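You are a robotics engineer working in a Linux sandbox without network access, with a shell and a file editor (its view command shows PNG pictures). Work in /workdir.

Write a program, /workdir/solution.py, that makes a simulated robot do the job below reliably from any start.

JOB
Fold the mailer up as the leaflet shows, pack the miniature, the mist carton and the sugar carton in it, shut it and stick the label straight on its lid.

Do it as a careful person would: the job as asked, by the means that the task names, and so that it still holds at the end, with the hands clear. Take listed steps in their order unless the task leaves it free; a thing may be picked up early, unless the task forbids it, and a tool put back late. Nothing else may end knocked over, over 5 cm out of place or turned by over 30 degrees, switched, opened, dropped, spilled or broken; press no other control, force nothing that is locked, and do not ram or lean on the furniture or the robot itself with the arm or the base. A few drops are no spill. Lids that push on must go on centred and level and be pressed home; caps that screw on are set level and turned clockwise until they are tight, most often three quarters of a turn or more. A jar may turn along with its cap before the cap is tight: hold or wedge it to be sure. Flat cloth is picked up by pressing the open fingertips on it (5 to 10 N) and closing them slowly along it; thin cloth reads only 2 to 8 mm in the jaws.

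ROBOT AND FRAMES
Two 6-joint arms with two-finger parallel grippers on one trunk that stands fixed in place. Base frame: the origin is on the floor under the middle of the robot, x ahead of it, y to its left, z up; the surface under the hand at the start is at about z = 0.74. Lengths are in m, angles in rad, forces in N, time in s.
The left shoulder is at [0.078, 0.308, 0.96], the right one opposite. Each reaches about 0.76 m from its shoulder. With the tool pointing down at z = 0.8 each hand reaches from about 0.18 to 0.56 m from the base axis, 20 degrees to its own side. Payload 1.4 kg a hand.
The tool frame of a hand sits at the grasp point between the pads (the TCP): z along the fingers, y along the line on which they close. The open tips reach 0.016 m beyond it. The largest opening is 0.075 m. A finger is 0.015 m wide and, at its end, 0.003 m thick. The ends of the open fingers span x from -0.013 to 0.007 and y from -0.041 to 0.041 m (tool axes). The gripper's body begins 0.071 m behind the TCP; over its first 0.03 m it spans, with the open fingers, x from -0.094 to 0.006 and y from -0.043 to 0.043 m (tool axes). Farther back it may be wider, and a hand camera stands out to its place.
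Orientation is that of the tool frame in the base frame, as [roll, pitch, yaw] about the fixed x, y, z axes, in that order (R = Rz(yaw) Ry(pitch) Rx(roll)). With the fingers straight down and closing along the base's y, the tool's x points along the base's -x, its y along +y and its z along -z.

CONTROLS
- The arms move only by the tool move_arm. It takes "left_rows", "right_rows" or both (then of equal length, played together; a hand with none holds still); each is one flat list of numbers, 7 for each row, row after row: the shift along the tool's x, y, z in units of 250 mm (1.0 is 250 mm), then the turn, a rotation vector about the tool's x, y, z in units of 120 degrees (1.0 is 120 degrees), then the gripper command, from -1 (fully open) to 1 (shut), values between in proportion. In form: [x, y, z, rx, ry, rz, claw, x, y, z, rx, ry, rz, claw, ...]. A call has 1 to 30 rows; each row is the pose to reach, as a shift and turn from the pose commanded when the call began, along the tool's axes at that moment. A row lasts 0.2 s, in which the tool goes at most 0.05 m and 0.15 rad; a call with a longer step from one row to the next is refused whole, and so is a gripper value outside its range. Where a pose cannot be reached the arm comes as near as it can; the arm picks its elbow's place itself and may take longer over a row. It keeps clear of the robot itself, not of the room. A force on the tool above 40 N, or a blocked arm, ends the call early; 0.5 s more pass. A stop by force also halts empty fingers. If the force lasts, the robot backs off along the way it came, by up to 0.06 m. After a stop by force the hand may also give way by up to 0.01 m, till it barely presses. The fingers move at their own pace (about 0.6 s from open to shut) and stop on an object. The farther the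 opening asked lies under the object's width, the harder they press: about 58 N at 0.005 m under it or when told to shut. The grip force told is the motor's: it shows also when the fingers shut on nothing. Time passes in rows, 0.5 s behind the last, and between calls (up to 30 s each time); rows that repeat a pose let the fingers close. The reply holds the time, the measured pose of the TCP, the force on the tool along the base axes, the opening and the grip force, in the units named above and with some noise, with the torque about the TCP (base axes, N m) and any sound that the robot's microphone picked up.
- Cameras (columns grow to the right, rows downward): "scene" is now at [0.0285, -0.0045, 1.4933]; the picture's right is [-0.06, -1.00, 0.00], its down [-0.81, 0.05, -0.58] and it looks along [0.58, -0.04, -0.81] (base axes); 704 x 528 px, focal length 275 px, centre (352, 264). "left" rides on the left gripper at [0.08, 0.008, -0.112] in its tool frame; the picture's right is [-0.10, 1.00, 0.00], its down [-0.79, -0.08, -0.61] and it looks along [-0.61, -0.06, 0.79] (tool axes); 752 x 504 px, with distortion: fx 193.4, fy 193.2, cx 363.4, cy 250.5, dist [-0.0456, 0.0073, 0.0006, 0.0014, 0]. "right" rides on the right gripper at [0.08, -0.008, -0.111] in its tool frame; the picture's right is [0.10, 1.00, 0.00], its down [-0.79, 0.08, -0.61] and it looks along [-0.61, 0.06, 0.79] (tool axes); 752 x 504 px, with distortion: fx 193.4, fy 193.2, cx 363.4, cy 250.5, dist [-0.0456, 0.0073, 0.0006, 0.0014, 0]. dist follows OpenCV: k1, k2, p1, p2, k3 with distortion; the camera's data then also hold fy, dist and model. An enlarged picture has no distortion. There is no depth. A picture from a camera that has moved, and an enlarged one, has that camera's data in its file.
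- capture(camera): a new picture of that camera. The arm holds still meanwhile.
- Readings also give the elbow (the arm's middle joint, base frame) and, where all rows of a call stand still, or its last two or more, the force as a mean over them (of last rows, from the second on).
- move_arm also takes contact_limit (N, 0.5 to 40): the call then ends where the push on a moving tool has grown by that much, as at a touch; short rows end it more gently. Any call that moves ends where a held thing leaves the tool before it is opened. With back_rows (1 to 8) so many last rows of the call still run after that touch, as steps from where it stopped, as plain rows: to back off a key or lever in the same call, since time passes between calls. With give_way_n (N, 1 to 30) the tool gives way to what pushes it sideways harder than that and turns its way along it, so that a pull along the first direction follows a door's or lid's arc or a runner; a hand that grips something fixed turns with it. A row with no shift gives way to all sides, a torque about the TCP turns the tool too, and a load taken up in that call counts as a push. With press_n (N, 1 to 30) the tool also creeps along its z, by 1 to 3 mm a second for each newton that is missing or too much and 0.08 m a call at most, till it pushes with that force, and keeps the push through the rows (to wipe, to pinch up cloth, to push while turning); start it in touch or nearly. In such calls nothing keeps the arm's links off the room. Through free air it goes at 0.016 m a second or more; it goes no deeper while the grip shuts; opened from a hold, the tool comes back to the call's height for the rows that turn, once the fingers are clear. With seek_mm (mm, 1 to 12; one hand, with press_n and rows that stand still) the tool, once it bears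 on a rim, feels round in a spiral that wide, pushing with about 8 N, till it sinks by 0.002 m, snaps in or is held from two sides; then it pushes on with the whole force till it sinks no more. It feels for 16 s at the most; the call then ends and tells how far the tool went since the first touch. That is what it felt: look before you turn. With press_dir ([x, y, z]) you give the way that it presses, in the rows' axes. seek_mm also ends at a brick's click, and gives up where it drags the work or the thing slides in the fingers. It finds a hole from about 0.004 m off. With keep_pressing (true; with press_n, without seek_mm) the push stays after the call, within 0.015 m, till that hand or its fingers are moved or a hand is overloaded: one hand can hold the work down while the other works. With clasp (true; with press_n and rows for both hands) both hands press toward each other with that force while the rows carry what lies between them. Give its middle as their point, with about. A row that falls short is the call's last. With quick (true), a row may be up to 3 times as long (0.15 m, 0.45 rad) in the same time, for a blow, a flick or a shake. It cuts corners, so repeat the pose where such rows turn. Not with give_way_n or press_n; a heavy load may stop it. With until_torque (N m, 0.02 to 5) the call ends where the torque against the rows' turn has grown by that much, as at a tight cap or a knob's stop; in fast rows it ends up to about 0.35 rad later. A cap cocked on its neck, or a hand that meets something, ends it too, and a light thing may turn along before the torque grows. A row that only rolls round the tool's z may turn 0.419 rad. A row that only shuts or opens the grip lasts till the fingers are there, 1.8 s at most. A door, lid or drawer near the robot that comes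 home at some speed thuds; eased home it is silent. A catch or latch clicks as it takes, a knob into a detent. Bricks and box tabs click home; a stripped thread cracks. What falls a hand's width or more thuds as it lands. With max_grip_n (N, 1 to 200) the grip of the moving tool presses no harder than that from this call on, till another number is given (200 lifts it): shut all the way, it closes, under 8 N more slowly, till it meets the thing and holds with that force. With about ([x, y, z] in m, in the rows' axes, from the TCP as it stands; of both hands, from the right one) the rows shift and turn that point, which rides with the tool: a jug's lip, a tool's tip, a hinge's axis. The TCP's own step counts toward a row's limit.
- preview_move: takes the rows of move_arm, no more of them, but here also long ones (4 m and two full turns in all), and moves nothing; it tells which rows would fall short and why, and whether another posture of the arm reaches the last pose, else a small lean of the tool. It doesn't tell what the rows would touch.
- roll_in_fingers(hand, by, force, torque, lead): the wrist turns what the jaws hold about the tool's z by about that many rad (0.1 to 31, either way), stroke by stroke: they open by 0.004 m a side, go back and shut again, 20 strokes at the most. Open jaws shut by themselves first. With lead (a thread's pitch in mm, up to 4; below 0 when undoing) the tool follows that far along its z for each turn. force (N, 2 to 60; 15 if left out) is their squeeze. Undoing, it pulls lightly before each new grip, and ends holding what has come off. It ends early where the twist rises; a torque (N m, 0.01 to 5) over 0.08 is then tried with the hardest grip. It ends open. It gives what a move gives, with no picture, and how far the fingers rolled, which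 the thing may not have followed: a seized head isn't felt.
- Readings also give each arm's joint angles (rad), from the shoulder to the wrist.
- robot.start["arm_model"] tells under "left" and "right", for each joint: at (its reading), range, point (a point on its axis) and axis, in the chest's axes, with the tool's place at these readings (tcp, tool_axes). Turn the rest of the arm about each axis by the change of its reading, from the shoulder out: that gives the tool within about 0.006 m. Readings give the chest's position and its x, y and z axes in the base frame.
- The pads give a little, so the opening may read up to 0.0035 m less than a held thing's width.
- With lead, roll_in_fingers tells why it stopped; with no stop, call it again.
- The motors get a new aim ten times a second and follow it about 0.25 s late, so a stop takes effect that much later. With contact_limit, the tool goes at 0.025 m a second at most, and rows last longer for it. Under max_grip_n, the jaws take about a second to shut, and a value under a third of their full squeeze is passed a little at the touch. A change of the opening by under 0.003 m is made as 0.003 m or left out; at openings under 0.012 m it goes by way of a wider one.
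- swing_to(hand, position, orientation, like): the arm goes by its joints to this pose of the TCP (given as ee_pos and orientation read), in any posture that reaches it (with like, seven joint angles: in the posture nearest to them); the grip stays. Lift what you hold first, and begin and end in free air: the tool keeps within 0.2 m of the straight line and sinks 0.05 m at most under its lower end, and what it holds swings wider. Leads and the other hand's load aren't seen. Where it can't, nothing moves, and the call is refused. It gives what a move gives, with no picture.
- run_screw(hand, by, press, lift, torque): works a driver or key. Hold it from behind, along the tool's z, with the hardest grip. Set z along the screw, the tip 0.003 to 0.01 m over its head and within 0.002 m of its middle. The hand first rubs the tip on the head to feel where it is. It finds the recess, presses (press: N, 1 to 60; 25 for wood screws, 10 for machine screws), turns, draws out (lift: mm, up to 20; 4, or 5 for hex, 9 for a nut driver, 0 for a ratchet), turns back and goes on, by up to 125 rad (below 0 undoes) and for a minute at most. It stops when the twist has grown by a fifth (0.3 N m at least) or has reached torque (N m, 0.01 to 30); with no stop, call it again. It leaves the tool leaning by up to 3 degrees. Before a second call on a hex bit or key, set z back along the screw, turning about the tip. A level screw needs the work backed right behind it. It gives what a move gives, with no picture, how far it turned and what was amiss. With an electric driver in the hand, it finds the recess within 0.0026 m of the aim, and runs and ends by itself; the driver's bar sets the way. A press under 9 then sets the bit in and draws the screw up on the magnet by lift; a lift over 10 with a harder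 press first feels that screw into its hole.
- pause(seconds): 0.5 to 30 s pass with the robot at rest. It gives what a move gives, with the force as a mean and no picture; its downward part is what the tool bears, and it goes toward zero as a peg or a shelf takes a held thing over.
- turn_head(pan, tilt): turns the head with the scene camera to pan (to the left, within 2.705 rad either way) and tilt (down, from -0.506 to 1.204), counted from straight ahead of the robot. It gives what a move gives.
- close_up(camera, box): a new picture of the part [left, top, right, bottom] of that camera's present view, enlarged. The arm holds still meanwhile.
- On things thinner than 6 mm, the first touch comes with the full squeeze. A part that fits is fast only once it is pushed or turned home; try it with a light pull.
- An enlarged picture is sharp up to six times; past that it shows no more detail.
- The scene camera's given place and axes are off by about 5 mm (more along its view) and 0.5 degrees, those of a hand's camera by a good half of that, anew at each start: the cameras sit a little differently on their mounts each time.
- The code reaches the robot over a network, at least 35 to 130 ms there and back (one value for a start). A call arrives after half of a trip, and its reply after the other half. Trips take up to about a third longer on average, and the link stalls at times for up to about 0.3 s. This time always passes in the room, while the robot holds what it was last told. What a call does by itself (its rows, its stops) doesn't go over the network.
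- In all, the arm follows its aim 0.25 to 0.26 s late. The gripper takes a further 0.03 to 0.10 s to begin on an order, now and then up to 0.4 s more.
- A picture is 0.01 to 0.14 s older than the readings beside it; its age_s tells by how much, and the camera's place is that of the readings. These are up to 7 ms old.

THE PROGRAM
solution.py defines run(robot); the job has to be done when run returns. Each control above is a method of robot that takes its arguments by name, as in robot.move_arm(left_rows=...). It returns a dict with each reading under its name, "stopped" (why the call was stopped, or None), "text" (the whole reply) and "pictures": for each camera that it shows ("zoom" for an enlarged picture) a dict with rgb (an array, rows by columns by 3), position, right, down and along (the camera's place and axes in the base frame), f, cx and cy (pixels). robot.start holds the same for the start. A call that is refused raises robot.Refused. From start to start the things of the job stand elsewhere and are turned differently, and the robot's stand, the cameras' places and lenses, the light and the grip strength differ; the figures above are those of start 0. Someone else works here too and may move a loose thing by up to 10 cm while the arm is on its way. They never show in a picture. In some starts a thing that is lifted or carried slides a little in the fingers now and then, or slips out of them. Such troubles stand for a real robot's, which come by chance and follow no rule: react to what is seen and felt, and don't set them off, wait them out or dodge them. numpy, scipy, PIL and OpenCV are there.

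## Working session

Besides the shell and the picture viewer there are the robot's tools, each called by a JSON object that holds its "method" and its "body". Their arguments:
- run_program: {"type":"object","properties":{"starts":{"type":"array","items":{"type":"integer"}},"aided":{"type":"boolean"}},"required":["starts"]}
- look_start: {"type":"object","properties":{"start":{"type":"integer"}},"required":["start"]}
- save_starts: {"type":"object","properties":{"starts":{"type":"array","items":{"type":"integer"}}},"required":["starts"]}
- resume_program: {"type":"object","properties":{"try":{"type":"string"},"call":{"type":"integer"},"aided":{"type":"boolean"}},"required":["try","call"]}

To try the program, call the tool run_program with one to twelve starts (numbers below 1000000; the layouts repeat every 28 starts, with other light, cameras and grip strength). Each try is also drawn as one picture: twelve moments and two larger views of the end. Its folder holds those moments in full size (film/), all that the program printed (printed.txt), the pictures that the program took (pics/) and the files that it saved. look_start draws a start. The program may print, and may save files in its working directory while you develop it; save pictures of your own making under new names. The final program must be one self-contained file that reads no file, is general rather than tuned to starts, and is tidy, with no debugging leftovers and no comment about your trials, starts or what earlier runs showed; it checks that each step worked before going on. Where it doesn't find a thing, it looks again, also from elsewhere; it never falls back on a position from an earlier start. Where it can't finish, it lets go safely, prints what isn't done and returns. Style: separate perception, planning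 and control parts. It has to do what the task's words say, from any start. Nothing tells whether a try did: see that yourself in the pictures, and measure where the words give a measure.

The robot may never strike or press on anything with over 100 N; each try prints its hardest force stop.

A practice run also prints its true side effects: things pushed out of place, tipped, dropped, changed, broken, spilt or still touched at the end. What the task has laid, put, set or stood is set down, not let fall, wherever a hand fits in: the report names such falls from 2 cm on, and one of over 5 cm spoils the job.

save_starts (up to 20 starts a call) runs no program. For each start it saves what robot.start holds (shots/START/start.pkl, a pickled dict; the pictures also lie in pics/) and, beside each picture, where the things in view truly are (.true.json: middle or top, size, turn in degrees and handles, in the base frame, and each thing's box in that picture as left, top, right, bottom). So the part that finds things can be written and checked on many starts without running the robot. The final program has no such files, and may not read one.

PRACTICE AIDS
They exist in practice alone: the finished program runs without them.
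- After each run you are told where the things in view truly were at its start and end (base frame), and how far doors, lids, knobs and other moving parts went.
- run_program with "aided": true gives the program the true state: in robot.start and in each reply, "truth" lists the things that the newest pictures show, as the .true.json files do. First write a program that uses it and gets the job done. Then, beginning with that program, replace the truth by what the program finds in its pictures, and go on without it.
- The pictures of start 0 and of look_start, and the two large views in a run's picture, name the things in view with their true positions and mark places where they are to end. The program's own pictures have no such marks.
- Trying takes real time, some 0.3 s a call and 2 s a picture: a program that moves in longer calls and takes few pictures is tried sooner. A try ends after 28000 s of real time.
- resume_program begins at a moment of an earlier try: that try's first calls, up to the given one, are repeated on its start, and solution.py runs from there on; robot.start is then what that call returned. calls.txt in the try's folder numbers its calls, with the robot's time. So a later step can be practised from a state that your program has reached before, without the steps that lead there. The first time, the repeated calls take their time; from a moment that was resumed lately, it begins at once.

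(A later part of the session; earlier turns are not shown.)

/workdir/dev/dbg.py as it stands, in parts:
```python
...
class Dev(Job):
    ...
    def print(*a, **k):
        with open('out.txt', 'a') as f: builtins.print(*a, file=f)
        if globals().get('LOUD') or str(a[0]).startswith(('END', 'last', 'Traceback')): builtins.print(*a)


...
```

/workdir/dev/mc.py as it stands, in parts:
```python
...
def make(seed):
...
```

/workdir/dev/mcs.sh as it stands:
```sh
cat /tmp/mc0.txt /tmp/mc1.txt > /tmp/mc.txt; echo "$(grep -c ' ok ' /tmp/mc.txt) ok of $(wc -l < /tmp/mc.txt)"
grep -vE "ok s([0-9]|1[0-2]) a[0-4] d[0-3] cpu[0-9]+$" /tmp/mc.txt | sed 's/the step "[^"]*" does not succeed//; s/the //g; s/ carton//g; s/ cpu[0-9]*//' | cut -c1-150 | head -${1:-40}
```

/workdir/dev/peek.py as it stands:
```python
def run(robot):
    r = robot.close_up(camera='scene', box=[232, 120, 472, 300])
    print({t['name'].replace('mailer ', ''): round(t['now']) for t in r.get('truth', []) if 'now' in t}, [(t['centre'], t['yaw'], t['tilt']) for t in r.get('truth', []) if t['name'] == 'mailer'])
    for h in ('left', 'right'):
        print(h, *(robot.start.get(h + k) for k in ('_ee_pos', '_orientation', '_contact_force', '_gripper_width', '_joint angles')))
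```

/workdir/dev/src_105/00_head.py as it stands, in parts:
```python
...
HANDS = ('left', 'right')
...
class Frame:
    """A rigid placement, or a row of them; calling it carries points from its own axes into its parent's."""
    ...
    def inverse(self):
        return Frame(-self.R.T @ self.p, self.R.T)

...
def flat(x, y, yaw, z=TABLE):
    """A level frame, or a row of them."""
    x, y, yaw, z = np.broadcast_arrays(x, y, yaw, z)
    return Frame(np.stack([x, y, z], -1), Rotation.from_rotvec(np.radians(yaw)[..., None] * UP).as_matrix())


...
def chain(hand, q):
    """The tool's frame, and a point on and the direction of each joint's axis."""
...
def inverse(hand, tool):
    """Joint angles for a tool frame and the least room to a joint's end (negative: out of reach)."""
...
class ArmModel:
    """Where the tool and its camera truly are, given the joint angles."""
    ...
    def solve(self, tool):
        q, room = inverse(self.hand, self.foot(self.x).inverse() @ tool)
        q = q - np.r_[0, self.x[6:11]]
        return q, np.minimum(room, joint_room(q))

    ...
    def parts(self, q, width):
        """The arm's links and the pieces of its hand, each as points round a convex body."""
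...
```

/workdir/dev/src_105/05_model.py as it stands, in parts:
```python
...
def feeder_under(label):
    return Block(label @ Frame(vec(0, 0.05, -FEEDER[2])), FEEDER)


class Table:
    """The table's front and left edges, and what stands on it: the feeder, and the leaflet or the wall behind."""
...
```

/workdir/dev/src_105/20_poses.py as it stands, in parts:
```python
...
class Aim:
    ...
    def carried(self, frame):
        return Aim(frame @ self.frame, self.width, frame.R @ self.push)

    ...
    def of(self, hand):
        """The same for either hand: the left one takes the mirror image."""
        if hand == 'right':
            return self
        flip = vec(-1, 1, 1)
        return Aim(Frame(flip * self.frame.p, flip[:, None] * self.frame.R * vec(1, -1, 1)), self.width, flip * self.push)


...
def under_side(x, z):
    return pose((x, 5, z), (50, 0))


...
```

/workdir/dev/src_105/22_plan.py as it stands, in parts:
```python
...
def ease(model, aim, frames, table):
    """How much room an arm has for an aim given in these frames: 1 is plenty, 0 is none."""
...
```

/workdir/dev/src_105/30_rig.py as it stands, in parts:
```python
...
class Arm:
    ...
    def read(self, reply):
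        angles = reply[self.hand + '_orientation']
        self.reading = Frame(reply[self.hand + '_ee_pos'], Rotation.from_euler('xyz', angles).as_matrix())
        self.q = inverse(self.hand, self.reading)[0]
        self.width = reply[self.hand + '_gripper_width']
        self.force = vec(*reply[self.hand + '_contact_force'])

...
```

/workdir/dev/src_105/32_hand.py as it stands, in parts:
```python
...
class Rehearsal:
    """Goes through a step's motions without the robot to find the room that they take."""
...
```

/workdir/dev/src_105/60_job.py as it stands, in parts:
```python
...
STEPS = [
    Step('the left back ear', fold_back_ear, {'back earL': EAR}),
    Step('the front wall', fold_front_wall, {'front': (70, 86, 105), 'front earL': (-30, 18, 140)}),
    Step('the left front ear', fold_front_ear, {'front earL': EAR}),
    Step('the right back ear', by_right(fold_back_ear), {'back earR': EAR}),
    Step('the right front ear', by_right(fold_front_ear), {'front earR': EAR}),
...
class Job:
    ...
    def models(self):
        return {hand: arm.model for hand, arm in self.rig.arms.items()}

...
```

View /workdir/pics/m.png

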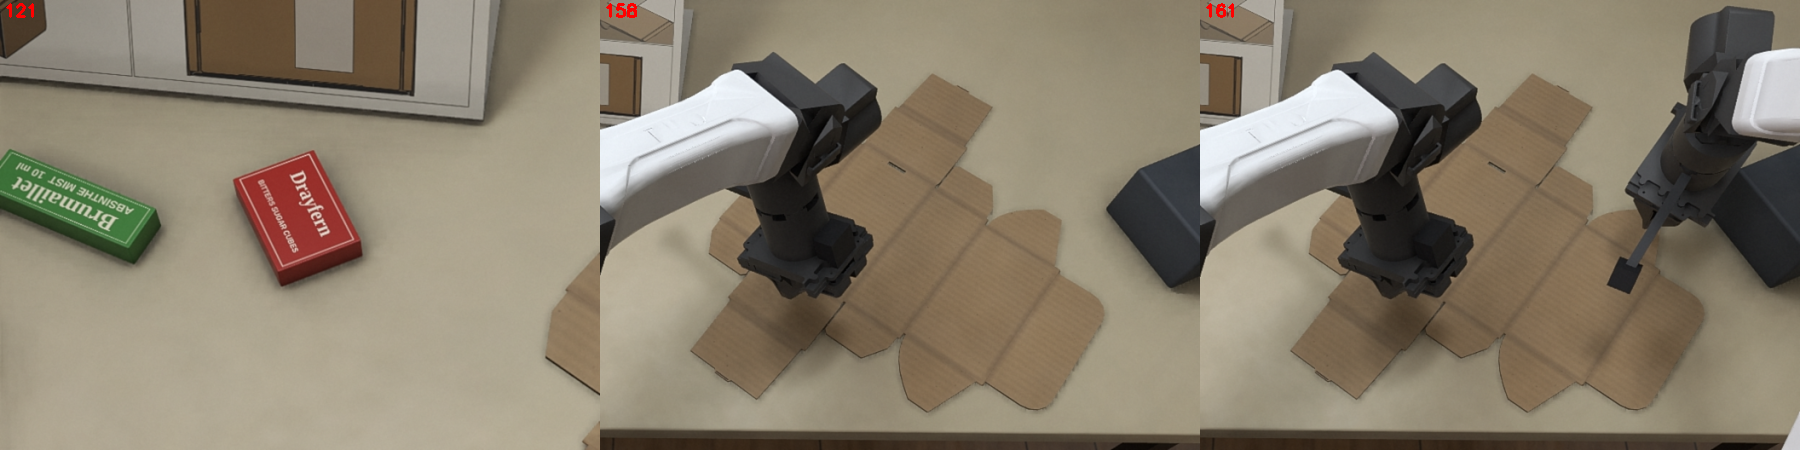

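```bash
cd /workdir; cp dev/peek.py solution.py; ls runs/105_start412/film | head -20; sed -n 1,119p src/00_head.py
```

```text
00_0s.png
01_9s.png
02_35s.png
03_47s.png
04_60s.png
05_74s.png
06_93s.png
07_104s.png
08_116s.png
09_129s.png
10_161s.png
11_178s.png
"""Fold a roll-end mailer, pack three cartons in it, shut it and label it."""
import re
from contextlib import suppress
from functools import lru_cache
from itertools import cycle, product

import cv2
import numpy as np
from scipy.ndimage import binary_fill_holes, grey_closing, grey_erosion, map_coordinates
from scipy.optimize import least_squares, minimize
from scipy.spatial import ConvexHull, cKDTree
from scipy.spatial.transform import Rotation

# ----------------------------------------------------------------------------------------------
# Geometry
# ----------------------------------------------------------------------------------------------

HANDS = ('left', 'right')
SIDE = {'left': 1., 'right': -1.}
TABLE, CARD = 0.74, 0.003
OUT, BACK, UP = np.eye(3)


class Trouble(Exception):
    """A step could not be done."""


def vec(*values):
    return np.array(values, float)


def mm(*values):
    return np.array(values, float) / 1000


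def unit(v):
    return np.asarray(v, float) / np.linalg.norm(v)


def sin(degrees):
    return np.sin(np.radians(degrees))


def cos(degrees):
    return np.cos(np.radians(degrees))


def rotv(v):
    return cv2.Rodrigues(np.asarray(v, float))[0]


def logv(R):
    return Rotation.from_matrix(R).as_rotvec()


def rx(degrees):
    return rotv([np.radians(degrees), 0, 0])


def ry(degrees):
    return rotv([0, np.radians(degrees), 0])


def rz(degrees):
    return rotv([0, 0, np.radians(degrees)])


def wrap(degrees, period=360.):
    return (degrees + period / 2) % period - period / 2


class Frame:
    """A rigid placement, or a row of them; calling it carries points from its own axes into its parent's."""

    def __init__(self, p=(0, 0, 0), R=None):
        self.p = np.array(p, float)
        self.R = np.eye(3) if R is None else np.array(R, float)

    def __call__(self, points):
        return np.asarray(points, float) @ np.swapaxes(self.R, -1, -2) + (self.p if self.p.ndim == 1 else self.p[:, None])

    def __matmul__(self, other):
        return Frame(self.p + (self.R @ other.p[..., None])[..., 0], self.R @ other.R)

    def __getitem__(self, index):
        return Frame(self.p[index], self.R[index])

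    def inverse(self):
        return Frame(-self.R.T @ self.p, self.R.T)

    def nudged(self, x):
        """Shifted by x[:3] and turned about its own origin by x[3:6], in the parent's axes."""
        return Frame(self.p + x[:3], rotv(x[3:6]) @ self.R)

    @property
    def yaw(self):
        return np.degrees(np.arctan2(self.R[..., 1, 0], self.R[..., 0, 0]))


def flat(x, y, yaw, z=TABLE):
    """A level frame, or a row of them."""
    x, y, yaw, z = np.broadcast_arrays(x, y, yaw, z)
    return Frame(np.stack([x, y, z], -1), Rotation.from_rotvec(np.radians(yaw)[..., None] * UP).as_matrix())


# The right half of the blank's outline in its own frame: x to the right, y toward the lid.
HALF = np.array([
    (0, -102), (5.5, -103.5), (9.5, -107.5), (11, -113), (90.5, -113), (90.5, -111.5), (107, -110.5), (132, -95.3),
    (132, -48), (160.5, -48), (160.5, -44.3), (231.5, -41), (231.5, 41), (160.5, 44.3), (160.5, 48), (132, 48),
    (132, 95.3), (107, 110.5), (90.5, 111.5), (90.5, 114.5), (83, 114.5), (83, 116), (92, 117), (102, 120.3),
    (112, 126), (122, 133.8), (131, 142.5), (139.7, 153.5), (139.7, 176.5), (82.7, 196.5), (82.7, 203.5),
    (78, 203.5), (78, 241), (76, 250), (71, 258), (63, 263), (54, 265), (0, 265)]) / 1000
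OUTLINE = np.vstack([HALF, HALF[-2:0:-1] * [-1, 1]])


def along_outline(polygon, step, shortest=0.006):
    """Points on the sides of a counter-clockwise polygon and the outward normals there."""
    points, normals = [], []
    for a, b in zip(polygon, np.roll(polygon, -1, 0)):
```

{"method": "resume_program", "body": {"try": "105_start412", "call": 155, "aided": true}}

```text
start 412: the program ran to its end; ended at 172 s after 1 calls; force stops 0; side effects: gs box left dust is still touched; gs box right side is still touched; picture: runs/107_start412/film.png
truly, at the start (base frame, m): mailer middle [0.503, -0.191, 0.741], turned 142.0 degrees; miniature middle [0.365, 0.171, 0.75], turned 4.0 degrees; mailer inside top [0.501, -0.194, 0.743], turned 142.0 degrees; mist carton middle [0.551, 0.236, 0.748], turned 65.0 degrees; sugar carton middle [0.545, 0.107, 0.748], turned -154.0 degrees; label middle [0.446, -0.566, 0.815], turned -66.0 degrees; mailer right back ear middle [0.368, -0.184, 0.741], turned to 0.0 degrees (shut 90.0, open 0.0); mailer right lid wing middle [0.322, -0.249, 0.741], turned to 0.0 degrees (shut 90.0, open 0.0); mailer right outer wall middle [0.404, -0.112, 0.741], turned to -0.0 degrees (shut 90.0, open 0.0); mailer right wall top middle [0.375, -0.089, 0.741], turned to -0.0 degrees (shut 90.0, open 0.0); mailer back wall middle [0.454, -0.254, 0.741], turned to -0.0 degrees (shut 90.0, open 0.0); mailer lid middle [0.405, -0.315, 0.741], turned to -0.0 degrees (shut 90.0, open 0.0); mailer right inner wall middle [0.347, -0.067, 0.741], turned to -0.0 degrees (shut 90.0, open 0.0); mailer tuck flap middle [0.359, -0.374, 0.741], turned to -0.0 degrees (shut 90.0, open 0.0); mailer right front ear middle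 [0.466, -0.061, 0.741], turned to -0.0 degrees (shut 90.0, open 0.0); mailer left lid wing middle [0.489, -0.38, 0.741], turned to 0.0 degrees (shut 90.0, open 0.0)
truly, at the end (base frame, m): mailer middle [0.421, -0.131, 0.741], turned -146.0 degrees; miniature middle [0.414, 0.3, 0.75], turned 0.0 degrees; mailer inside top [0.424, -0.135, 0.743], turned -146.0 degrees; mist carton middle [0.551, 0.236, 0.748], turned 65.0 degrees; sugar carton middle [0.525, 0.358, 0.748], turned -150.0 degrees; label middle [0.446, -0.566, 0.815], turned -66.0 degrees; mailer right outer wall middle [0.315, -0.201, 0.741], turned to -0.0 degrees (shut 90.0, open 0.0); mailer right wall top middle [0.285, -0.222, 0.741], turned to 0.1 degrees (shut 90.0, open 0.0); mailer left lid wing middle [0.597, -0.204, 0.741], turned to -0.0 degrees (shut 90.0, open 0.0); mailer right inner wall middle [0.255, -0.242, 0.742], turned to -0.0 degrees (shut 90.0, open 0.0); mailer left back ear middle [0.556, -0.136, 0.742], turned to 0.0 degrees (shut 90.0, open 0.0); mailer right back ear middle [0.373, -0.257, 0.742], turned to 0.0 degrees (shut 90.0, open 0.0); mailer right front ear middle [0.286, -0.127, 0.742], turned to 0.0 degrees (shut 90.0, open 0.0); mailer lid middle [0.509, -0.263, 0.742], turned to 0.0 degrees (shut 90.0, open 0.0); mailer back wall middle [0.466, -0.198, 0.741], turned to -0.0 degrees (shut 90.0, open 0.0); mailer left outer wall middle [0.527, -0.061, 0.742], turned to 0.0 degrees (shut 90.0, open 0.0)
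truly, parts that move: mailer right back ear turns from 90 (shut) to 0 (open) degrees: 0 at the start, 0 to 0 on the way, 0 at the end; mailer right lid wing turns from 90 (shut) to 0 (open) degrees: 0 at the start, 0 to 0 on the way, 0 at the end; mailer right outer wall turns from 90 (shut) to 0 (open) degrees: -0 at the start, -0 to -0 on the way, -0 at the end; mailer right wall top turns from 90 (shut) to 0 (open) degrees: -0 at the start, -0 to 0.1 on the way, 0.1 at the end; mailer back wall turns from 90 (shut) to 0 (open) degrees: -0 at the start, -0 to -0 on the way, -0 at the end; mailer lid turns from 90 (shut) to 0 (open) degrees: -0 at the start, -0 to -0 on the way, 0 at the end; mailer right inner wall turns from 90 (shut) to 0 (open) degrees: -0 at the start, -0 to -0 on the way, -0 at the end; mailer tuck flap turns from 90 (shut) to 0 (open) degrees: -0 at the start, -0 to -0 on the way, 0 at the end
{'right outer wall': 0, 'right wall top': 0, 'left lid wing': 0, 'right inner wall': 0, 'left back ear': 0, 'right back ear': 0, 'right front ear': 0, 'lid': 0, 'back wall': 0, 'left outer wall': 0} [([0.421, -0.131, 0.741], -146.0, 0)]
left [0.2918, -0.2279, 0.7712] [-3.105, 0.505, 2.299] [-0.5, 2.9, 5.6] 0.0 [1.169, 1.122, 0.0, 0.976, 0.55, 1.691, 0.286]
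right [0.5881, -0.1842, 0.7604] [3.133, 0.44, -2.414] [-2.6, -1.0, 4.8] 0.0 [0.183, 1.066, 0.0, 1.105, 0.59, 1.342, -0.501]
```

```bash
cd /workdir; cat src/05_model.py | sed -n 1,167p | grep -n "def hand_pieces" -A32; cat > /tmp/a.py <<'E'
import glob
exec(''.join(open(f).read() for f in sorted(glob.glob('/workdir/src/*.py'))))
def fr(p,o): return Frame(p, Rotation.from_euler('xyz',o).as_matrix())
L=fr([0.2918, -0.2279, 0.7712],[-3.105, 0.505, 2.299]); R=fr([0.5881, -0.1842, 0.7604],[3.133, 0.44, -2.414])
ml,mr=ArmModel('left'),ArmModel('right')
ql,qr=inverse('left',L)[0],inverse('right',R)[0]
print(ql,qr)
pl,pr=ml.parts(ql,0),mr.parts(qr,0)
print(np.round([[cKDTree(a).query(b)[0].min() for b in pr] for a in pl],3))
print(chain('left',ql)[1].round(3), chain('right',qr)[1].round(3))
E
python3 /tmp/a.py
```

```text
152:def hand_pieces(half_opening):
153-    """Points on the fingers, the body, the motor, the camera and its stalk in the tool's frame (opening in mm)."""
154-    finger = []
155-    for up in np.r_[0:0.03:0.005, 0.03:0.087:0.008]:
156-        a, b, thick = (np.interp(up, FINGER[:, 0], FINGER[:, k]) for k in (1, 2, 3))
157-        finger += [(x, half_opening / 1000 + t, TIP - up) for x in np.linspace(a, b, 2 + int((b - a) / 0.014)) for t in (0, thick)]
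158-    motor = [(-0.044 + 0.03 * cos(a), 0.03 * sin(a), z) for a in range(0, 360, 45) for z in np.arange(-0.2, -0.095, 0.02)]
159-    return [np.array(finger), finger * vec(1, -1, 1), lattice(mm(-94, -43, -100), mm(6, 43, -71), 0.018), np.array(motor),
160-            lattice(mm(62, -26, -140), mm(104, 26, -100), 0.02), lattice(mm(-15, -8, -140), mm(75, 8, -125), 0.02)]
161-
162-
163-@lru_cache(maxsize=None)
164-def hand_hull(half_opening):
165-    """The hand's outermost points, and a few of those between them."""
166-    points = np.vstack(hand_pieces(half_opening))
167-    return points[np.union1d(ConvexHull(points).vertices, np.unique(np.round(points / 0.035), axis=0, return_index=True)[1])]
[1.17054573 1.12197742 0.97541376 0.55153081 1.6921925  0.28795169] [ 0.18373401  1.06665535  1.10499799  0.59120904  1.34103664 -0.5015565 ]
[[0.263 0.285 0.412 0.443 0.489 0.508 0.455 0.432 0.455 0.469]
 [0.055 0.074 0.227 0.263 0.319 0.333 0.284 0.25  0.248 0.264]
 [0.058 0.076 0.22  0.238 0.275 0.289 0.243 0.23  0.197 0.219]
 [0.031 0.048 0.189 0.221 0.274 0.285 0.241 0.207 0.184 0.203]
 [0.157 0.151 0.201 0.202 0.213 0.222 0.189 0.199 0.11  0.139]
 [0.149 0.158 0.219 0.221 0.233 0.242 0.21  0.217 0.126 0.156]
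 [0.115 0.128 0.184 0.187 0.202 0.213 0.175 0.184 0.11  0.135]
 [0.057 0.091 0.217 0.223 0.242 0.255 0.214 0.219 0.156 0.181]
 [0.158 0.239 0.316 0.316 0.307 0.325 0.284 0.314 0.251 0.277]
 [0.124 0.172 0.264 0.27  0.286 0.301 0.257 0.266 0.21  0.235]]
[[ 0.06   0.3    0.96 ]
 [ 0.068  0.282  0.96 ]
 [ 0.16   0.063  1.075]
 [ 0.255 -0.16   1.003]
 [ 0.268 -0.192  0.938]
 [ 0.268 -0.192  0.938]] [[ 0.06  -0.3    0.96 ]
 [ 0.08  -0.296  0.96 ]
 [ 0.307 -0.254  1.088]
 [ 0.539 -0.211  0.999]
 [ 0.566 -0.206  0.93 ]
 [ 0.566 -0.206  0.93 ]]
```

View /workdir/runs/105_start412/film/11_178s.png

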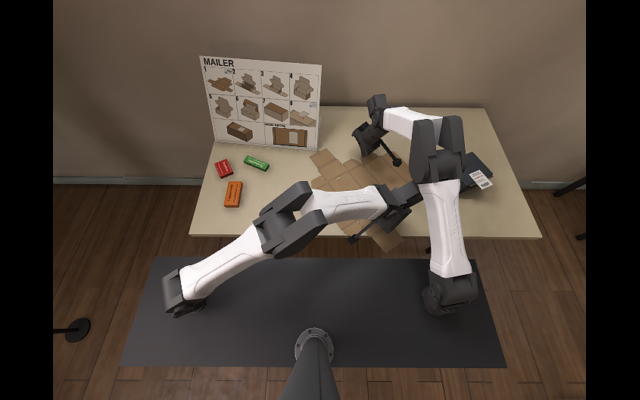

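```bash
cd /workdir; cat runs/105_start405/printed.txt | cut -c1-300; python3 dev/zs.py 105_start405 | tail -1; cat dev/zs.py; cat src/14_mailer.py
```

```text
the back and left walls: the left hand cannot reach [0.488 0.219 0.8  ]
The job is not finished: the mailer is out of shape at the step "the back and left walls". Not done: the back and left walls, the right wall, packing the miniature, packing the mist carton, packing the sugar carton, the left wing, the right wing, the tuck flap, shutting the lid, the label.
5 6 7 8 9 77 78 79 80 110 146 150 167 173 176 196 197 200 204 223 226 300 303 306 322 325 421 424 427 443 446 468 471 539 542 545 561 564 585 589 592 607 610 615 616 647 657 668 669 670 671 672 678 679 680 681 682 685 686 687 688 689
"""zs.py RUN_startN [n...]: list or montage of the zoom pictures of a run"""
import glob,cv2,numpy as np,os,sys
opt=dict(a.split('=') for a in sys.argv[1:] if '=' in a); args=[a for a in sys.argv[1:] if '=' not in a]
ims=[]; w=int(opt.get('w',400)); c=int(opt.get('cols',4))
for a in args:
    if '_' in a:
        fs={int(os.path.basename(f).split('_')[0]):f for f in glob.glob(f'/workdir/runs/{a}/pics/*_zoom.png')}
        if len(args)==1: print(*sorted(fs))
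        continue
    lo,hi=map(int,(a.split('-')*2)[:2]) if '-' in a else (int(a),int(a))
    for n in sorted(fs):
        if lo<=n<=hi:
            im=cv2.resize(cv2.imread(fs[n]),(w,w*3//4),interpolation=cv2.INTER_AREA); cv2.putText(im,str(n),(4,16),0,0.55,(0,0,255),2); ims.append(im)
if ims:
    while len(ims)%c and len(ims)>c: ims.append(0*ims[0])
    cv2.imwrite('/workdir/pics/m.png',np.vstack([np.hstack(ims[i:i+c]) for i in range(0,len(ims),c)]))


def cut_edges(name):
    """Points on a panel's edges that are no creases, and the outward normals there."""
    points, normals = along_outline(PANELS[name][3][:, :2], 0.003)
    points[:, 2] = CARD / 2
    normals *= np.sign(np.sum((points - points.mean(0)) * normals))
    cut = np.ones(len(points), bool)
    for other, (parent, crease, way, _) in list(PANELS.items())[1:]:
        if name in (other, parent):
            cut &= np.abs((points - crease) @ way) > 0.001
    return points[cut], normals[cut]


CUT_EDGES = {name: cut_edges(name) for name in PANELS}
SLABS = {name: np.vstack([panel[3] + side * CARD / 2 * UP for side in (-1, 1)]) for name, panel in PANELS.items()}
BORDERS = {name: ConvexHull(panel[3][:, :2]).equations for name, panel in PANELS.items()}


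def unhidden(box, points, eye):
    """Which points no panel hides from the eye."""
    free = np.ones(len(points), bool)
    for name, border in BORDERS.items():
        back = Frame(-CARD / 2 * UP) @ box.place(name).inverse()
        near, far = back(points), back(eye)
        through = near + (far - near) * (near[:, 2] / (near[:, 2] - far[2] + 1e-12))[:, None]
        free &= (near[:, 2] * np.sign(far[2]) > -0.001) | ((through[:, :2] @ border[:, :2].T + border[:, 2]).max(1) > 0)
    return free


class Evidence:
    """What a picture tells of the mailer: its colour against the table's, and the rough lines of its cut edges."""

    def __init__(self, view, table, arms):
        def grown(mask, size):
            return cv2.dilate(np.float32(mask), np.ones((size, size)))

        brown = view.red + view.yellow
        card = np.clip((brown - np.clip(0.55 * grown(brown, 7), 0.11, 0.19)) / 0.05, -1, 1)
        foreign = (brown < -0.07) | (brown > 0.7) | (np.abs(view.red - view.yellow) > 0.15) | ((view.light < 55) & (brown < 0.18))
        foreign = cv2.morphologyEx(np.uint8(foreign), cv2.MORPH_OPEN, np.ones((5, 5)))
        clear = grown(foreign, 7) + grown(view.covered(*arms), 9) == 0
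        ground = view.cast(np.dstack(np.meshgrid(*(np.arange(2, n, 4) for n in view.size))), TABLE)
        top = (np.minimum(table.inside(ground) - 0.004, table.clearance(ground) + 0.01) > 0).reshape(-1, len(range(2, card.shape[1], 4)))
        top = cv2.resize(np.uint8(top), card.shape[::-1], interpolation=cv2.INTER_NEAREST)
        disc = cv2.getStructuringElement(cv2.MORPH_ELLIPSE, (7, 7))
        rough = np.log(cv2.morphologyEx(view.light, cv2.MORPH_CLOSE, disc) / cv2.morphologyEx(view.light, cv2.MORPH_OPEN, disc))
        self.view, self.card = view, np.float32(np.minimum(card, top) * clear)
        self.lines = cv2.GaussianBlur(np.clip(rough / 0.25 - 0.25, 0, 1.2) * clear * grown(card > 0, 3), (0, 0), 1.2)

    def cover(self, box):
        return self.view.covered(*(box.place(name)(slab) for name, slab in SLABS.items()))

    def edges(self, box):
        return np.vstack([box.place(name)(points) for name, (points, _) in CUT_EDGES.items()])

    def shown(self, box):
        """How well the camera sees each point of the cut edges."""
        points = self.edges(box)
        normals = np.vstack([normals @ box.place(name).R.T for name, (_, normals) in CUT_EDGES.items()])
        rays = self.view.frame.p - points
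        return np.maximum(np.sum(rays * normals, 1) / np.linalg.norm(rays, axis=1), 0) * unhidden(box, points, self.view.frame.p)

    def score(self, box, shown=None):
        lines = self.view.sample(self.lines, self.view.project(self.edges(box)))
        return self.card[self.cover(box)].sum() + 30 * lines @ (self.shown(box) if shown is None else shown)

    def mismatch(self, box):
        """The share of the evidence that speaks against the mailer being like this."""
        sign = np.where(self.cover(box), -1, 1)
        return np.sum(sign * self.card > 0.5) / max(np.sum(self.card > 0.5), 1)


def fit_mailer(evidence, box, creases, coarsest):
    """Shift and turn the mailer and fold these creases, by ever smaller steps, till it agrees best with the picture."""
    def varied(x):
        return Mailer(box.frame @ Frame(mm(*x[:2], 0), rz(x[2])), {**box.angles, **{c: box.angles[c] + a for c, a in zip(creases, x[3:])}})

    def score(x):
        return evidence.score(varied(x), shown) - 3 * np.abs(x[3:]).sum()

    x = np.zeros(3 + len(creases))
    for size in coarsest / 2. ** np.arange(np.log2(coarsest) + 2):
        moves = list(np.diag([size, size, size / 3] + [size] * len(creases))[:3 if size > 4 else None])
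        shown = evidence.shown(varied(x))
        best, idle = score(x), 0
        for move in cycle(moves + [-move for move in moves]):
            trial = score(x + move)
            x, best, idle = (x + move, trial, 0) if trial > best else (x, best, idle + 1)
            if idle == 2 * len(moves):
                break
    return varied(x)


def search_mailer(evidence, box):
    """The mailer's place, if it has been moved a long way."""
    shifts = range(-120, 121, 40)
    guesses = [Mailer(box.frame @ Frame(mm(x, y, 0), rz(turn)), box.angles) for x, y, turn in product(shifts, shifts, range(-48, 49, 16))]
    guesses.sort(key=lambda guess: -evidence.card[evidence.cover(guess)].sum())
    return max((fit_mailer(evidence, guess, [], 16) for guess in [box] + guesses[:4]), key=evidence.score)


def see_mailer(evidence, box, doubts):
    """The mailer as the picture shows it, starting from what is expected. The creases in doubt may be at any angle."""
    def scanned(guess):
        for _ in range(min(len(doubts), 2)):
            for crease in doubts:
                angles = range(-45, 70, 3) if crease == 'lid' else range(-6, 130, 3)
                guess = max((guess.folded(**{crease: angle}) for angle in [guess.angles[crease], *angles]), key=evidence.score)
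            guess = fit_mailer(evidence, guess, sorted({*guess.loose, *doubts}), 8)
        return guess

    fit = fit_mailer(evidence, box, box.loose, 32)
    return max(scanned(fit), scanned(box), key=evidence.score) if doubts else fit


def lid_is_down(view, box):
    """Whether the mailer's top is plain card all over."""
    light = view.sample(view.light, view.project(box.frame(lattice(mm(-70, -34, 69), mm(70, 36, 69), 0.002))))
    return np.mean(np.abs(np.log(light / np.median(light))) > 0.22) < 0.01


def lies_in(view, box, name):
    """Whether a carton's colour shows inside the open mailer."""
    patches = cv2.morphologyEx(np.uint8(colour_mask(view, name)), cv2.MORPH_OPEN, np.ones((5, 5)))
    return patches[view.covered(Block(box.frame, mm(170, 88, 68)).corners)].mean() > 0.045


def label_offset(view, expected):
    """How the label lies in the frame where it is expected; None if it is not there."""
    view.frame = expected.inverse() @ view.frame
    block = find_block(view, 'label', [LABEL], 0., lambda middle: np.linalg.norm(middle) < 0.04)
    return block and Frame(block.frame.p, rz(wrap(block.frame.yaw, 180)))
```

```bash
cd /workdir; python3 dev/zs.py 105_start405 607 616 647 657 668 689 w=560 cols=3
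```

```text
(no output)
```

View /workdir/pics/m.png

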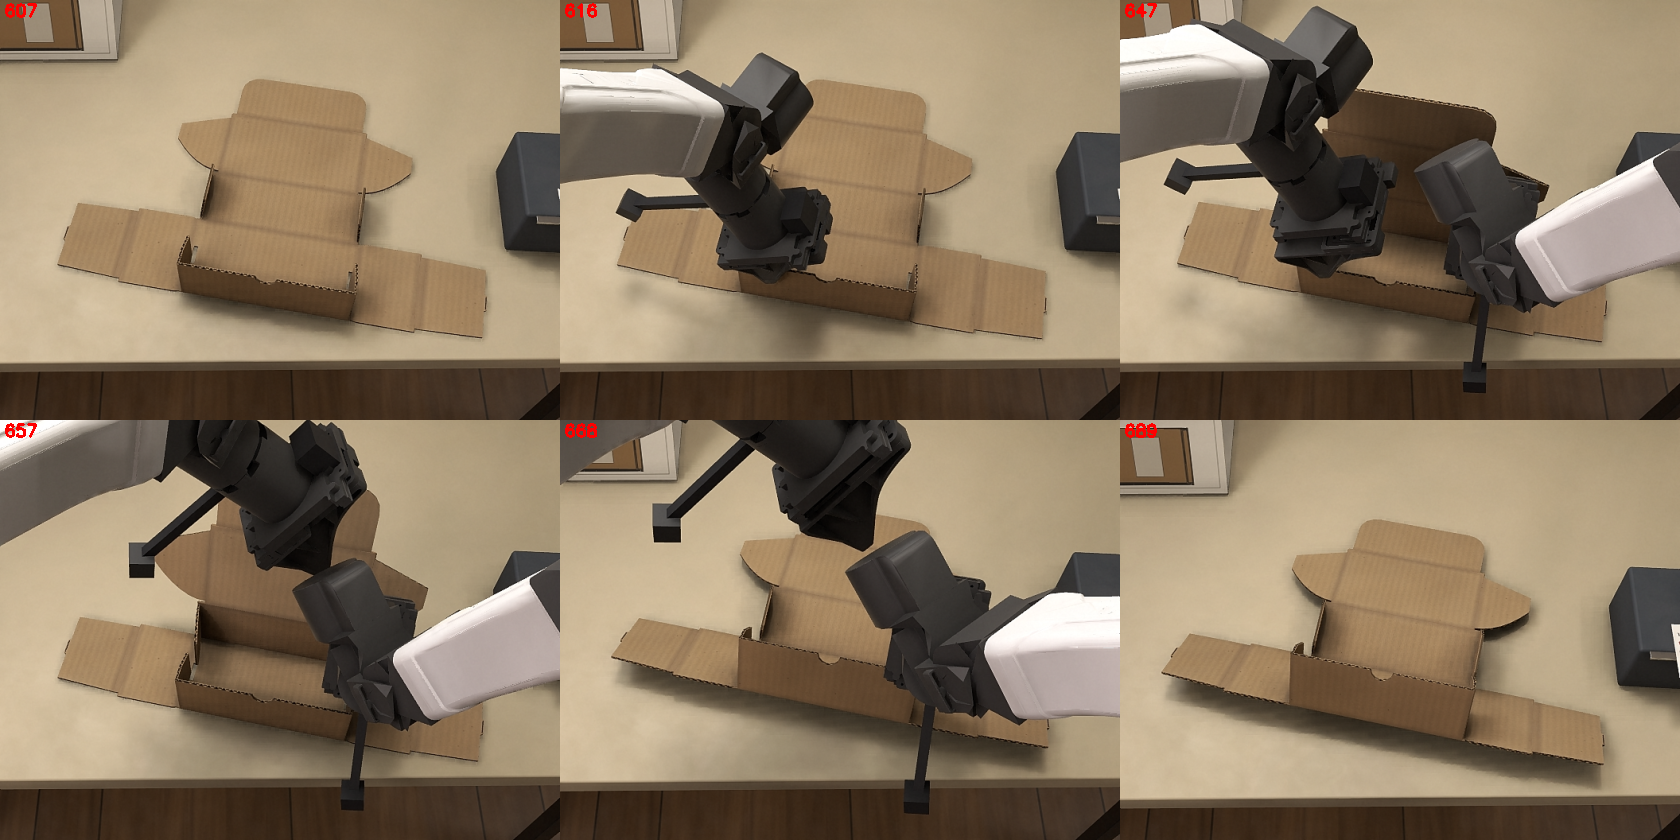

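```bash
cd /workdir; cat dev/mc.py | head -150; cat dev/mc.sh; cat dev/ed.py
```

```text
"""Monte Carlo of the planner: mc.py first last [v]"""
import os; os.environ['OMP_NUM_THREADS']=os.environ['OPENBLAS_NUM_THREADS']='1'
SRC=os.environ.get('SRC','/workdir/src')
_t=open('/workdir/dev/off.py').read().replace('/workdir/src',SRC); exec(_t)
exec(open('/workdir/dev/dry.py').read().split('\n',1)[1].split('def drag_carton')[0])
import io,contextlib
cv2.setNumThreads(1)
RUNS="083_start140 083_start141 080_start58 080_start59 087_start144 087_start33 087_start174 076_start7 097_start288 087_start177 080_start10 097_start291 083_start152 083_start153 087_start154 080_start15 087_start156 097_start297 087_start186 087_start187".split()
def first(r): return job(r,min(int(f.split('state')[-1][:-4]) for f in glob.glob(f'/workdir/runs/{r}/state*.pkl')))
def fits(j,c,name,gap):
    pts=np.vstack([j.box.points]+[o.points for n,o in j.cartons.items() if n!=name]); pts=pts[pts[:,2]<TABLE+0.03]
    return c.distance(pts*(1,1,0)+TABLE*UP).min()>gap and j.table.inside(c.corners).min()>-0.015 and j.table.clearance(c.corners).min()>0.012
def where(): return [f'{f.name}:{f.lineno}' for f in traceback.extract_stack() if '/4' in f.filename]
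class World(Fake):
    def preview_move(s,**k):
        for h in HANDS:
            if h+'_rows' in k:
                for i,r in enumerate(np.reshape(k[h+'_rows'],(-1,7))):
                    F=s.F[h]@Frame(r[:3]*.25,rotv(r[3:6]*np.radians(120)))
                    if F.p[0]<0.36 and body_room(s.zero,F,s.w[h])<s.margin: return {'text':f'{h} hand would fall short: row {i+1} body'}
        return {'text':''}
    def move_arm(s,**k):
        r=Fake.move_arm(s,**k); j=s.j
        P={h:np.vstack(j.models[h].parts(j.rig.arms[h].goal,s.w[h])[1:]) for h in HANDS}
        for h in HANDS:
            if h+'_rows' in k:
                if j.table.clearance(P[h]).min()<-0.001 and j.step!=14: j.warn.add(f'hit{j.step}'); print('   HIT',h,where(),round(j.table.clearance(P[h]).min(),3),P[h][j.table.clearance(P[h]).argmin()],[round(float(j.table.clearance(p).min()),3) for p in j.models[h].parts(j.rig.arms[h].goal,s.w[h])])
                for n,c in j.cartons.items():
                    if n!=j.busy and c.distance(P[h]).min()<-0.002: j.warn.add(f'knock{j.step}'); print('   KNOCK',n,h,where(),round(c.distance(P[h]).min(),3),P[h][c.distance(P[h]).argmin()],c.distance(P[h]).argmin())
        return r
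class MC(Dry):
    busy=None
    def note(s,t,*h):
        if h: return
        if t and t.startswith(('slid','drawn')):
            s.box=Mailer(s.box.frame@flat(*s.rng.normal(0,([.007,.005,2.5] if int(t.split()[1].split('/')[0])>6 else [.003,.003,1.2]) if t[0]=='s' else [.003,.003,1.5]),0),s.box.angles); s.slides+=1
            for n,c in s.cartons.items():
                if c.distance(s.box.points).min()<-0.002: s.warn.add(f'shove{s.step}')
        if t and t.startswith('aside'): s.asides+=1
        Dry.note(s,t,*h)
    def begin(s,k):
        if k!=s.step and k: s.box=Mailer(s.box.frame@flat(*s.rng.normal(0,[.003,.003,2] if k not in (8,9,10) else [0,0,0]),0),s.box.angles)
        s.step=k
    def locate(s,n): s.busy=s.busy if n in s.cartons and s.dragging else n; return s.cartons[n]
    dragging=False
    def disturb(s,n):
        if n==s.victim:
            s.victim=None; c=s.cartons[n]
            for _ in range(50):
                a=s.rng.uniform(0,360); d=Block(Frame(s.rng.uniform(.05,.1)*vec(cos(a),sin(a),0))@c.frame@Frame(R=rz(s.rng.uniform(-20,20))),c.size)
                if fits(s,d,n,0.004): s.cartons[n]=d; print('DISTURB',n,d.frame.p,round(d.frame.yaw)); return True
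    def locate_from_hand(s,n,hand):
        s.busy=n
        if not s.disturb(n): s.rig.robot.r.block=s.cartons[n].size[1]
        return s.cartons[n]
def choose_drag(*a,real=choose_drag):
    global LAST; LAST=real(*a); return LAST
def drag_carton(job,name,real=drag_carton):
    c=job.cartons[name]; job.busy=name; job.dragging=True
    try: real(job,name)
    finally: job.dragging=False
    job.drags+=1; print('drag',name,LAST[0] if len(LAST)>2 else '',LAST[-1],LAST[-2].frame.R[:,2].round(2))
    if not job.disturb(name):
        job.cartons[name]=d=Block(Frame(LAST[-1]*job.rng.uniform(.75,1))@c.frame@Frame(R=rz(job.rng.normal(0,8))),c.size)
        for _ in range(40):
            if d.distance(job.box.points).min()>0: break
            job.box=Mailer(Frame(0.004*unit(LAST[-1]))@job.box.frame,job.box.angles); job.warn.add('pushed')
Hand.lag=np.zeros(3)
lies_in=lid_is_down=lambda *a:True
label_offset=lambda *a:Frame()
Rig.settle=lambda *a,**k:None
def _done(self,job):
    ok=job.laid==self.carton; job.laid=None
    if ok: job.packed.append(self.carton)
    job.stand_back(); return ok
Packing.done=_done
def _do(self,job,do=Step.do): job.did=False; do(self,job); job.did=self
def _sdone(self,job):
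    if job.did is self: job.box=job.box.folded(**self.usual); return True
    job.box=Mailer(job.box.frame,job.shapes[job.step].angles); job.recognised=True; return False
Step.do=_do; Step.done=Shutting.done=_sdone
Labelling.done=lambda self,job: job.laid=='label'
def _init(self,*a):
    Exception.__init__(self,*a)
    if os.environ.get('TB'): print('   AT',where())
Trouble.__init__=_init
class _E:
    def misfit(s,c): return 0
Rig.hand_view=lambda s,h:(None,Frame())
sight_blank=lambda *a:_E()
def _refit(s,sights): s.count=len(sights)
Arm.refit=_refit
def make(seed):
    rng=np.random.default_rng(seed); np.random.seed(seed); U=rng.uniform
    w=World(); w.zero=ArmModel('left'); w.margin=U(-0.004,0.009); j=MC(w); w.j=j; j.rng=rng; j.warn=set(); j.slides=j.asides=j.drags=0; j.did=None
    s=first(RUNS[seed//2%20]); m=first(RUNS[rng.integers(20)])
    for k in ('tint','label','table','box','cartons'): setattr(j,k,getattr(s,k))
    for h in HANDS: j.rig.arms[h].model.x=m.models[h].x; j.rig.arms[h].restart(j.rig.arms[h].command)
    for n,c in j.cartons.items(): c.size=CARTONS[n]
    while seed%2:
        f=U(.2,.32); j.label=flat(f+U(.06,.29),U(-.49,-.31),U(-120,-55),0.815)
        j.table=Table(f,U(.42,.63),np.where(Table.ACROSS>U(-.02,.2),f+U(.35,.42),f+.62),feeder_under(j.label)); j.cartons={}
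        yaw=U(-135,-60) if U()<.7 else U(-180,180)
        for _ in range(100):
            j.box=Mailer(flat(f+U(.05,.21),U(-.2,.03),yaw))
            if j.table.clearance(j.box.points).min()>0.01 and j.table.inside(j.box.corners).min()>-0.08 and j.box.frame.p[0]>0.255: break
        else: continue
        for n in CARTONS:
            for _ in range(300):
                c=Block(flat(f+U(.02,.33),U(.09,.42) if U()<.9 else U(-.04,.09),U(0,180)),CARTONS[n])
                if fits(j,c,n,0.02): j.cartons[n]=c; break
        if len(j.cartons)==3: break
    j.victim=list(CARTONS)[rng.integers(3)] if U()<.7 else None
    j.tilt,j.skew=max(product((40,33,26),(22,11,0)),key=lambda way:min(0.5,*(ease(j.models['right'],aim,j.label,None) for aim in label_stroke(*way))))
    j.shapes=[Mailer(Frame())]
    for st in STEPS: j.shapes.append(j.shapes[-1].folded(**st.usual))
    return j
def one(seed,verbose=False):
    buf=io.StringIO(); t=time.process_time(); end='ok'
    with contextlib.redirect_stdout(sys.stdout if verbose else buf):
        j=make(seed); f=lambda F:f'{F.p[0]:.2f},{F.p[1]:.2f},{F.yaw:.0f}'
        print('front %.2f left %.2f'%(j.table.front,j.table.left),np.interp([-.1,0,.1,.2,.4],j.table.ACROSS,j.table.far).round(2),'box',f(j.box.frame),'label',f(j.label),*[f(c.frame) for c in j.cartons.values()],'margin %.3f'%j.rig.robot.r.margin)
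        try:
            for h in j.hands:
                j.calibrate(h.within(Frame()))
                if h.arm.count<6: j.warn.add(f'stations{h.arm.count}')
            j.work()
        except Trouble as e: end=f'FAIL@{j.step} {e}'
        except Exception: end='CRASH '+traceback.format_exc()[-300:].replace('\n','|')
    tr=[l.split(': ',1)[1][:45] for l in buf.getvalue().split('\n') if ': ' in l and not l.startswith(' ')]
    print(seed,end[:330 if end[0]=='C' else 70],f's{j.slides} a{j.asides} d{j.drags} cpu{time.process_time()-t:.0f}',*sorted(j.warn),*(f'[{x}]x{tr.count(x)}' for x in dict.fromkeys(tr)),flush=True); return j
if __name__=='__main__':
    a=sys.argv[1:]
    if a[0]=='v': [one(int(s),True) for s in a[1:]]
    elif a[0]=='l': [one(int(s)) for s in a[1:]]
    else: [one(s) for s in range(*map(int,a))]
# mc.sh first last
cd /workdir; A=$1; B=$2; M=$(( (A+B)/2 ))
timeout 570 python3 dev/mc.py $A $M > /tmp/mc0.txt 2>&1 & timeout 570 python3 dev/mc.py $M $B > /tmp/mc1.txt 2>&1; wait
sh dev/mcs.sh
def sub(f, a, b):
    f = '/workdir/src/' + f + '.py' if '/' not in f else f
    s = open(f).read(); assert s.count(a) == 1, (f, a, s.count(a)); open(f, 'w').write(s.replace(a, b))
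def between(f, a, b, new):
    f = '/workdir/src/' + f + '.py' if '/' not in f else f
    s = open(f).read(); i = s.index(a); k = s.index(b, i) if b else len(s); open(f, 'w').write(s[:i] + new + s[k:])
```

```bash
cd /workdir; cat > /tmp/b.py <<'E'
import sys; sys.argv=['x']; __name__='x'
exec(open('/workdir/dev/mc.py').read())
np.set_printoptions(linewidth=200,precision=2,suppress=True)
for seed in (400,402,404):
    j=make(seed)
    j.table=Table(0.2,0.6,np.full(len(Table.ACROSS),0.9),feeder_under(flat(0.45,-0.6,-90,0.815)))
    d=Rehearsal(j,STEPS[5],j.shapes[5]).demands
    print('seed',seed)
    for yaw in (-100,-90,-80):
      for y in (-0.08,-0.04,0,0.04):
        row=[]
        for x in (0.365,0.39,0.415,0.44):
            f=flat(x,y,yaw)
            e=[(float(ease(j.models[h],a,f,j.table)),h[0],i) for h in HANDS for i,a in enumerate(d.aims[h])]
            m=min(e); row.append(f'{m[0]:5.2f}{m[1]}{m[2]:<3d}')
        print(yaw,f'{y:5.2f}',*row)
for h in HANDS:
    print(h,[(i,*(1000*a.tips).round().astype(int).tolist()) for i,a in enumerate(d.aims[h]) if i%3==0 or h=='right'])
m=ArmModel('left')
for f in (flat(.41,-.04,-99),flat(.42,-.04,-104),flat(.43,-.04,-104)):
    a=under_side(255,50).of('left').carried(f); print(a.frame.p.round(3),m.solve(a.frame))
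E
python3 /tmp/b.py
```

```text
seed 400
-100 -0.08 -1.68r24  -1.68r24  -0.76r24   0.02l10 
-100 -0.04 -1.68r24  -1.51r24  -0.54r24   0.44r24 
-100  0.00 -1.58r24  -1.25r24  -0.31r24   0.23l12 
-100  0.04 -1.35r24  -0.97r24  -0.08r24  -1.27l12 
-90 -0.08 -1.68r24  -1.39r24  -0.40r24   0.61r24 
-90 -0.04 -1.68r24  -1.18r24  -0.21r24   0.14r0  
-90  0.00 -1.63r24  -0.97r24   0.00r24  -0.47r0  
-90  0.04 -1.39r24  -0.71r24  -0.22r0   -1.19r0  
-80 -0.08 -1.68r24  -0.78r24   0.23r24  -0.22r0  
-80 -0.04 -1.58r24  -0.61r24   0.25r0   -0.77r0  
-80  0.00 -1.38r24  -0.42r24  -0.45r0   -1.44r0  
-80  0.04 -1.14r24  -0.30r0   -1.25r0   -2.21r0  
seed 402
-100 -0.08 -1.68r24  -1.25r24  -0.28r24   0.15l10 
-100 -0.04 -1.68r24  -1.04r24  -0.07r24   0.56r0  
-100  0.00 -1.55r24  -0.81r24   0.14r24  -0.01r0  
-100  0.04 -1.32r24  -0.58r24   0.25l12  -1.12l12 
-90 -0.08 -1.68r24  -0.91r24   0.08r24   0.04r0  
-90 -0.04 -1.66r24  -0.71r24   0.27r24  -0.46r0  
-90  0.00 -1.45r24  -0.50r24  -0.07r0   -1.08r0  
-90  0.04 -1.18r24  -0.28r24  -0.83r0   -1.80r0  
-80 -0.08 -1.29r24  -0.30r24   0.22r0   -0.82r0  
-80 -0.04 -1.10r24  -0.13r24  -0.36r0   -1.38r0  
-80  0.00 -0.91r24  -0.08r0   -1.06r0   -2.05r0  
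-80  0.04 -0.69r24  -0.91r0   -1.86r0   -2.82r0  
seed 404
-100 -0.08 -1.61r24  -0.65r24   0.32r24   0.24l10 
-100 -0.04 -1.36r24  -0.42r24   0.54r24   0.02r0  
-100  0.00 -1.15r24  -0.21r24   0.45r0   -0.56r0  
-100  0.04 -0.93r24   0.01r24  -0.27r0   -1.25r0  
-90 -0.08 -1.29r24  -0.32r24   0.55r0   -0.50r0  
-90 -0.04 -1.06r24  -0.11r24   0.02r0   -1.01r0  
-90  0.00 -0.85r24   0.11r24  -0.62r0   -1.63r0  
-90  0.04 -0.63r24  -0.42r0   -1.38r0   -2.35r0  
-80 -0.08 -0.72r24   0.28r24  -0.32r0   -1.37r0  
-80 -0.04 -0.52l38   0.10r0   -0.91r0   -1.93r0  
-80  0.00 -0.57l38  -0.63r0   -1.61r0   -2.60r0  
-80  0.04 -0.58l38  -1.46r0   -2.41r0   -3.37r0  
left [(0, -55, -50, 90), (3, 40, 12, 200), (6, 40, 75, 197), (9, 40, 120, 178), (12, -255, 5, 50), (15, -212, 5, 30), (18, -185, -5, 66), (21, -161, -5, 89), (24, -133, -5, 98), (27, -100, -5, 101), (30, -75, -3, 77), (33, -73, 2, 45), (36, -100, 6, 27), (39, -100, 6, 24), (42, -90, -25, 90)]
right [(0, 90, 88, 60), (1, 90, 88, 20), (2, 90, 84, 28), (3, 90, 78, 35), (4, 90, 70, 41), (5, 90, 61, 45), (6, 90, 52, 47), (7, 90, 68, 36), (8, 90, 60, 40), (9, 90, 53, 42), (10, 90, 48, 42), (11, 90, 44, 42), (12, 90, 40, 42), (13, 90, 36, 41), (14, 90, 32, 40), (15, 90, 54, 40), (16, 90, 50, 41), (17, 90, 46, 41), (18, 90, 42, 41), (19, 90, 38, 40), (20, 90, 34, 39), (21, 90, 31, 38), (22, 90, 27, 36), (23, 90, 24, 34), (24, 90, 24, 34), (25, 90, 24, 76), (26, 90, -16, 94)]
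[0.46 0.22 0.8 ] (array([-0.09,  1.09,  1.15,  1.19,  0.73, -0.38]), np.float64(0.34842146271790786))
[0.49 0.22 0.8 ] (array([-0.06,  1.38,  0.57,  1.54,  0.75, -0.46]), np.float64(-0.005910143714539462))
[0.5  0.22 0.8 ] (array([-0.06,  1.54,  0.24,  1.71,  0.75, -0.46]), np.float64(-0.17125900134987204))
```

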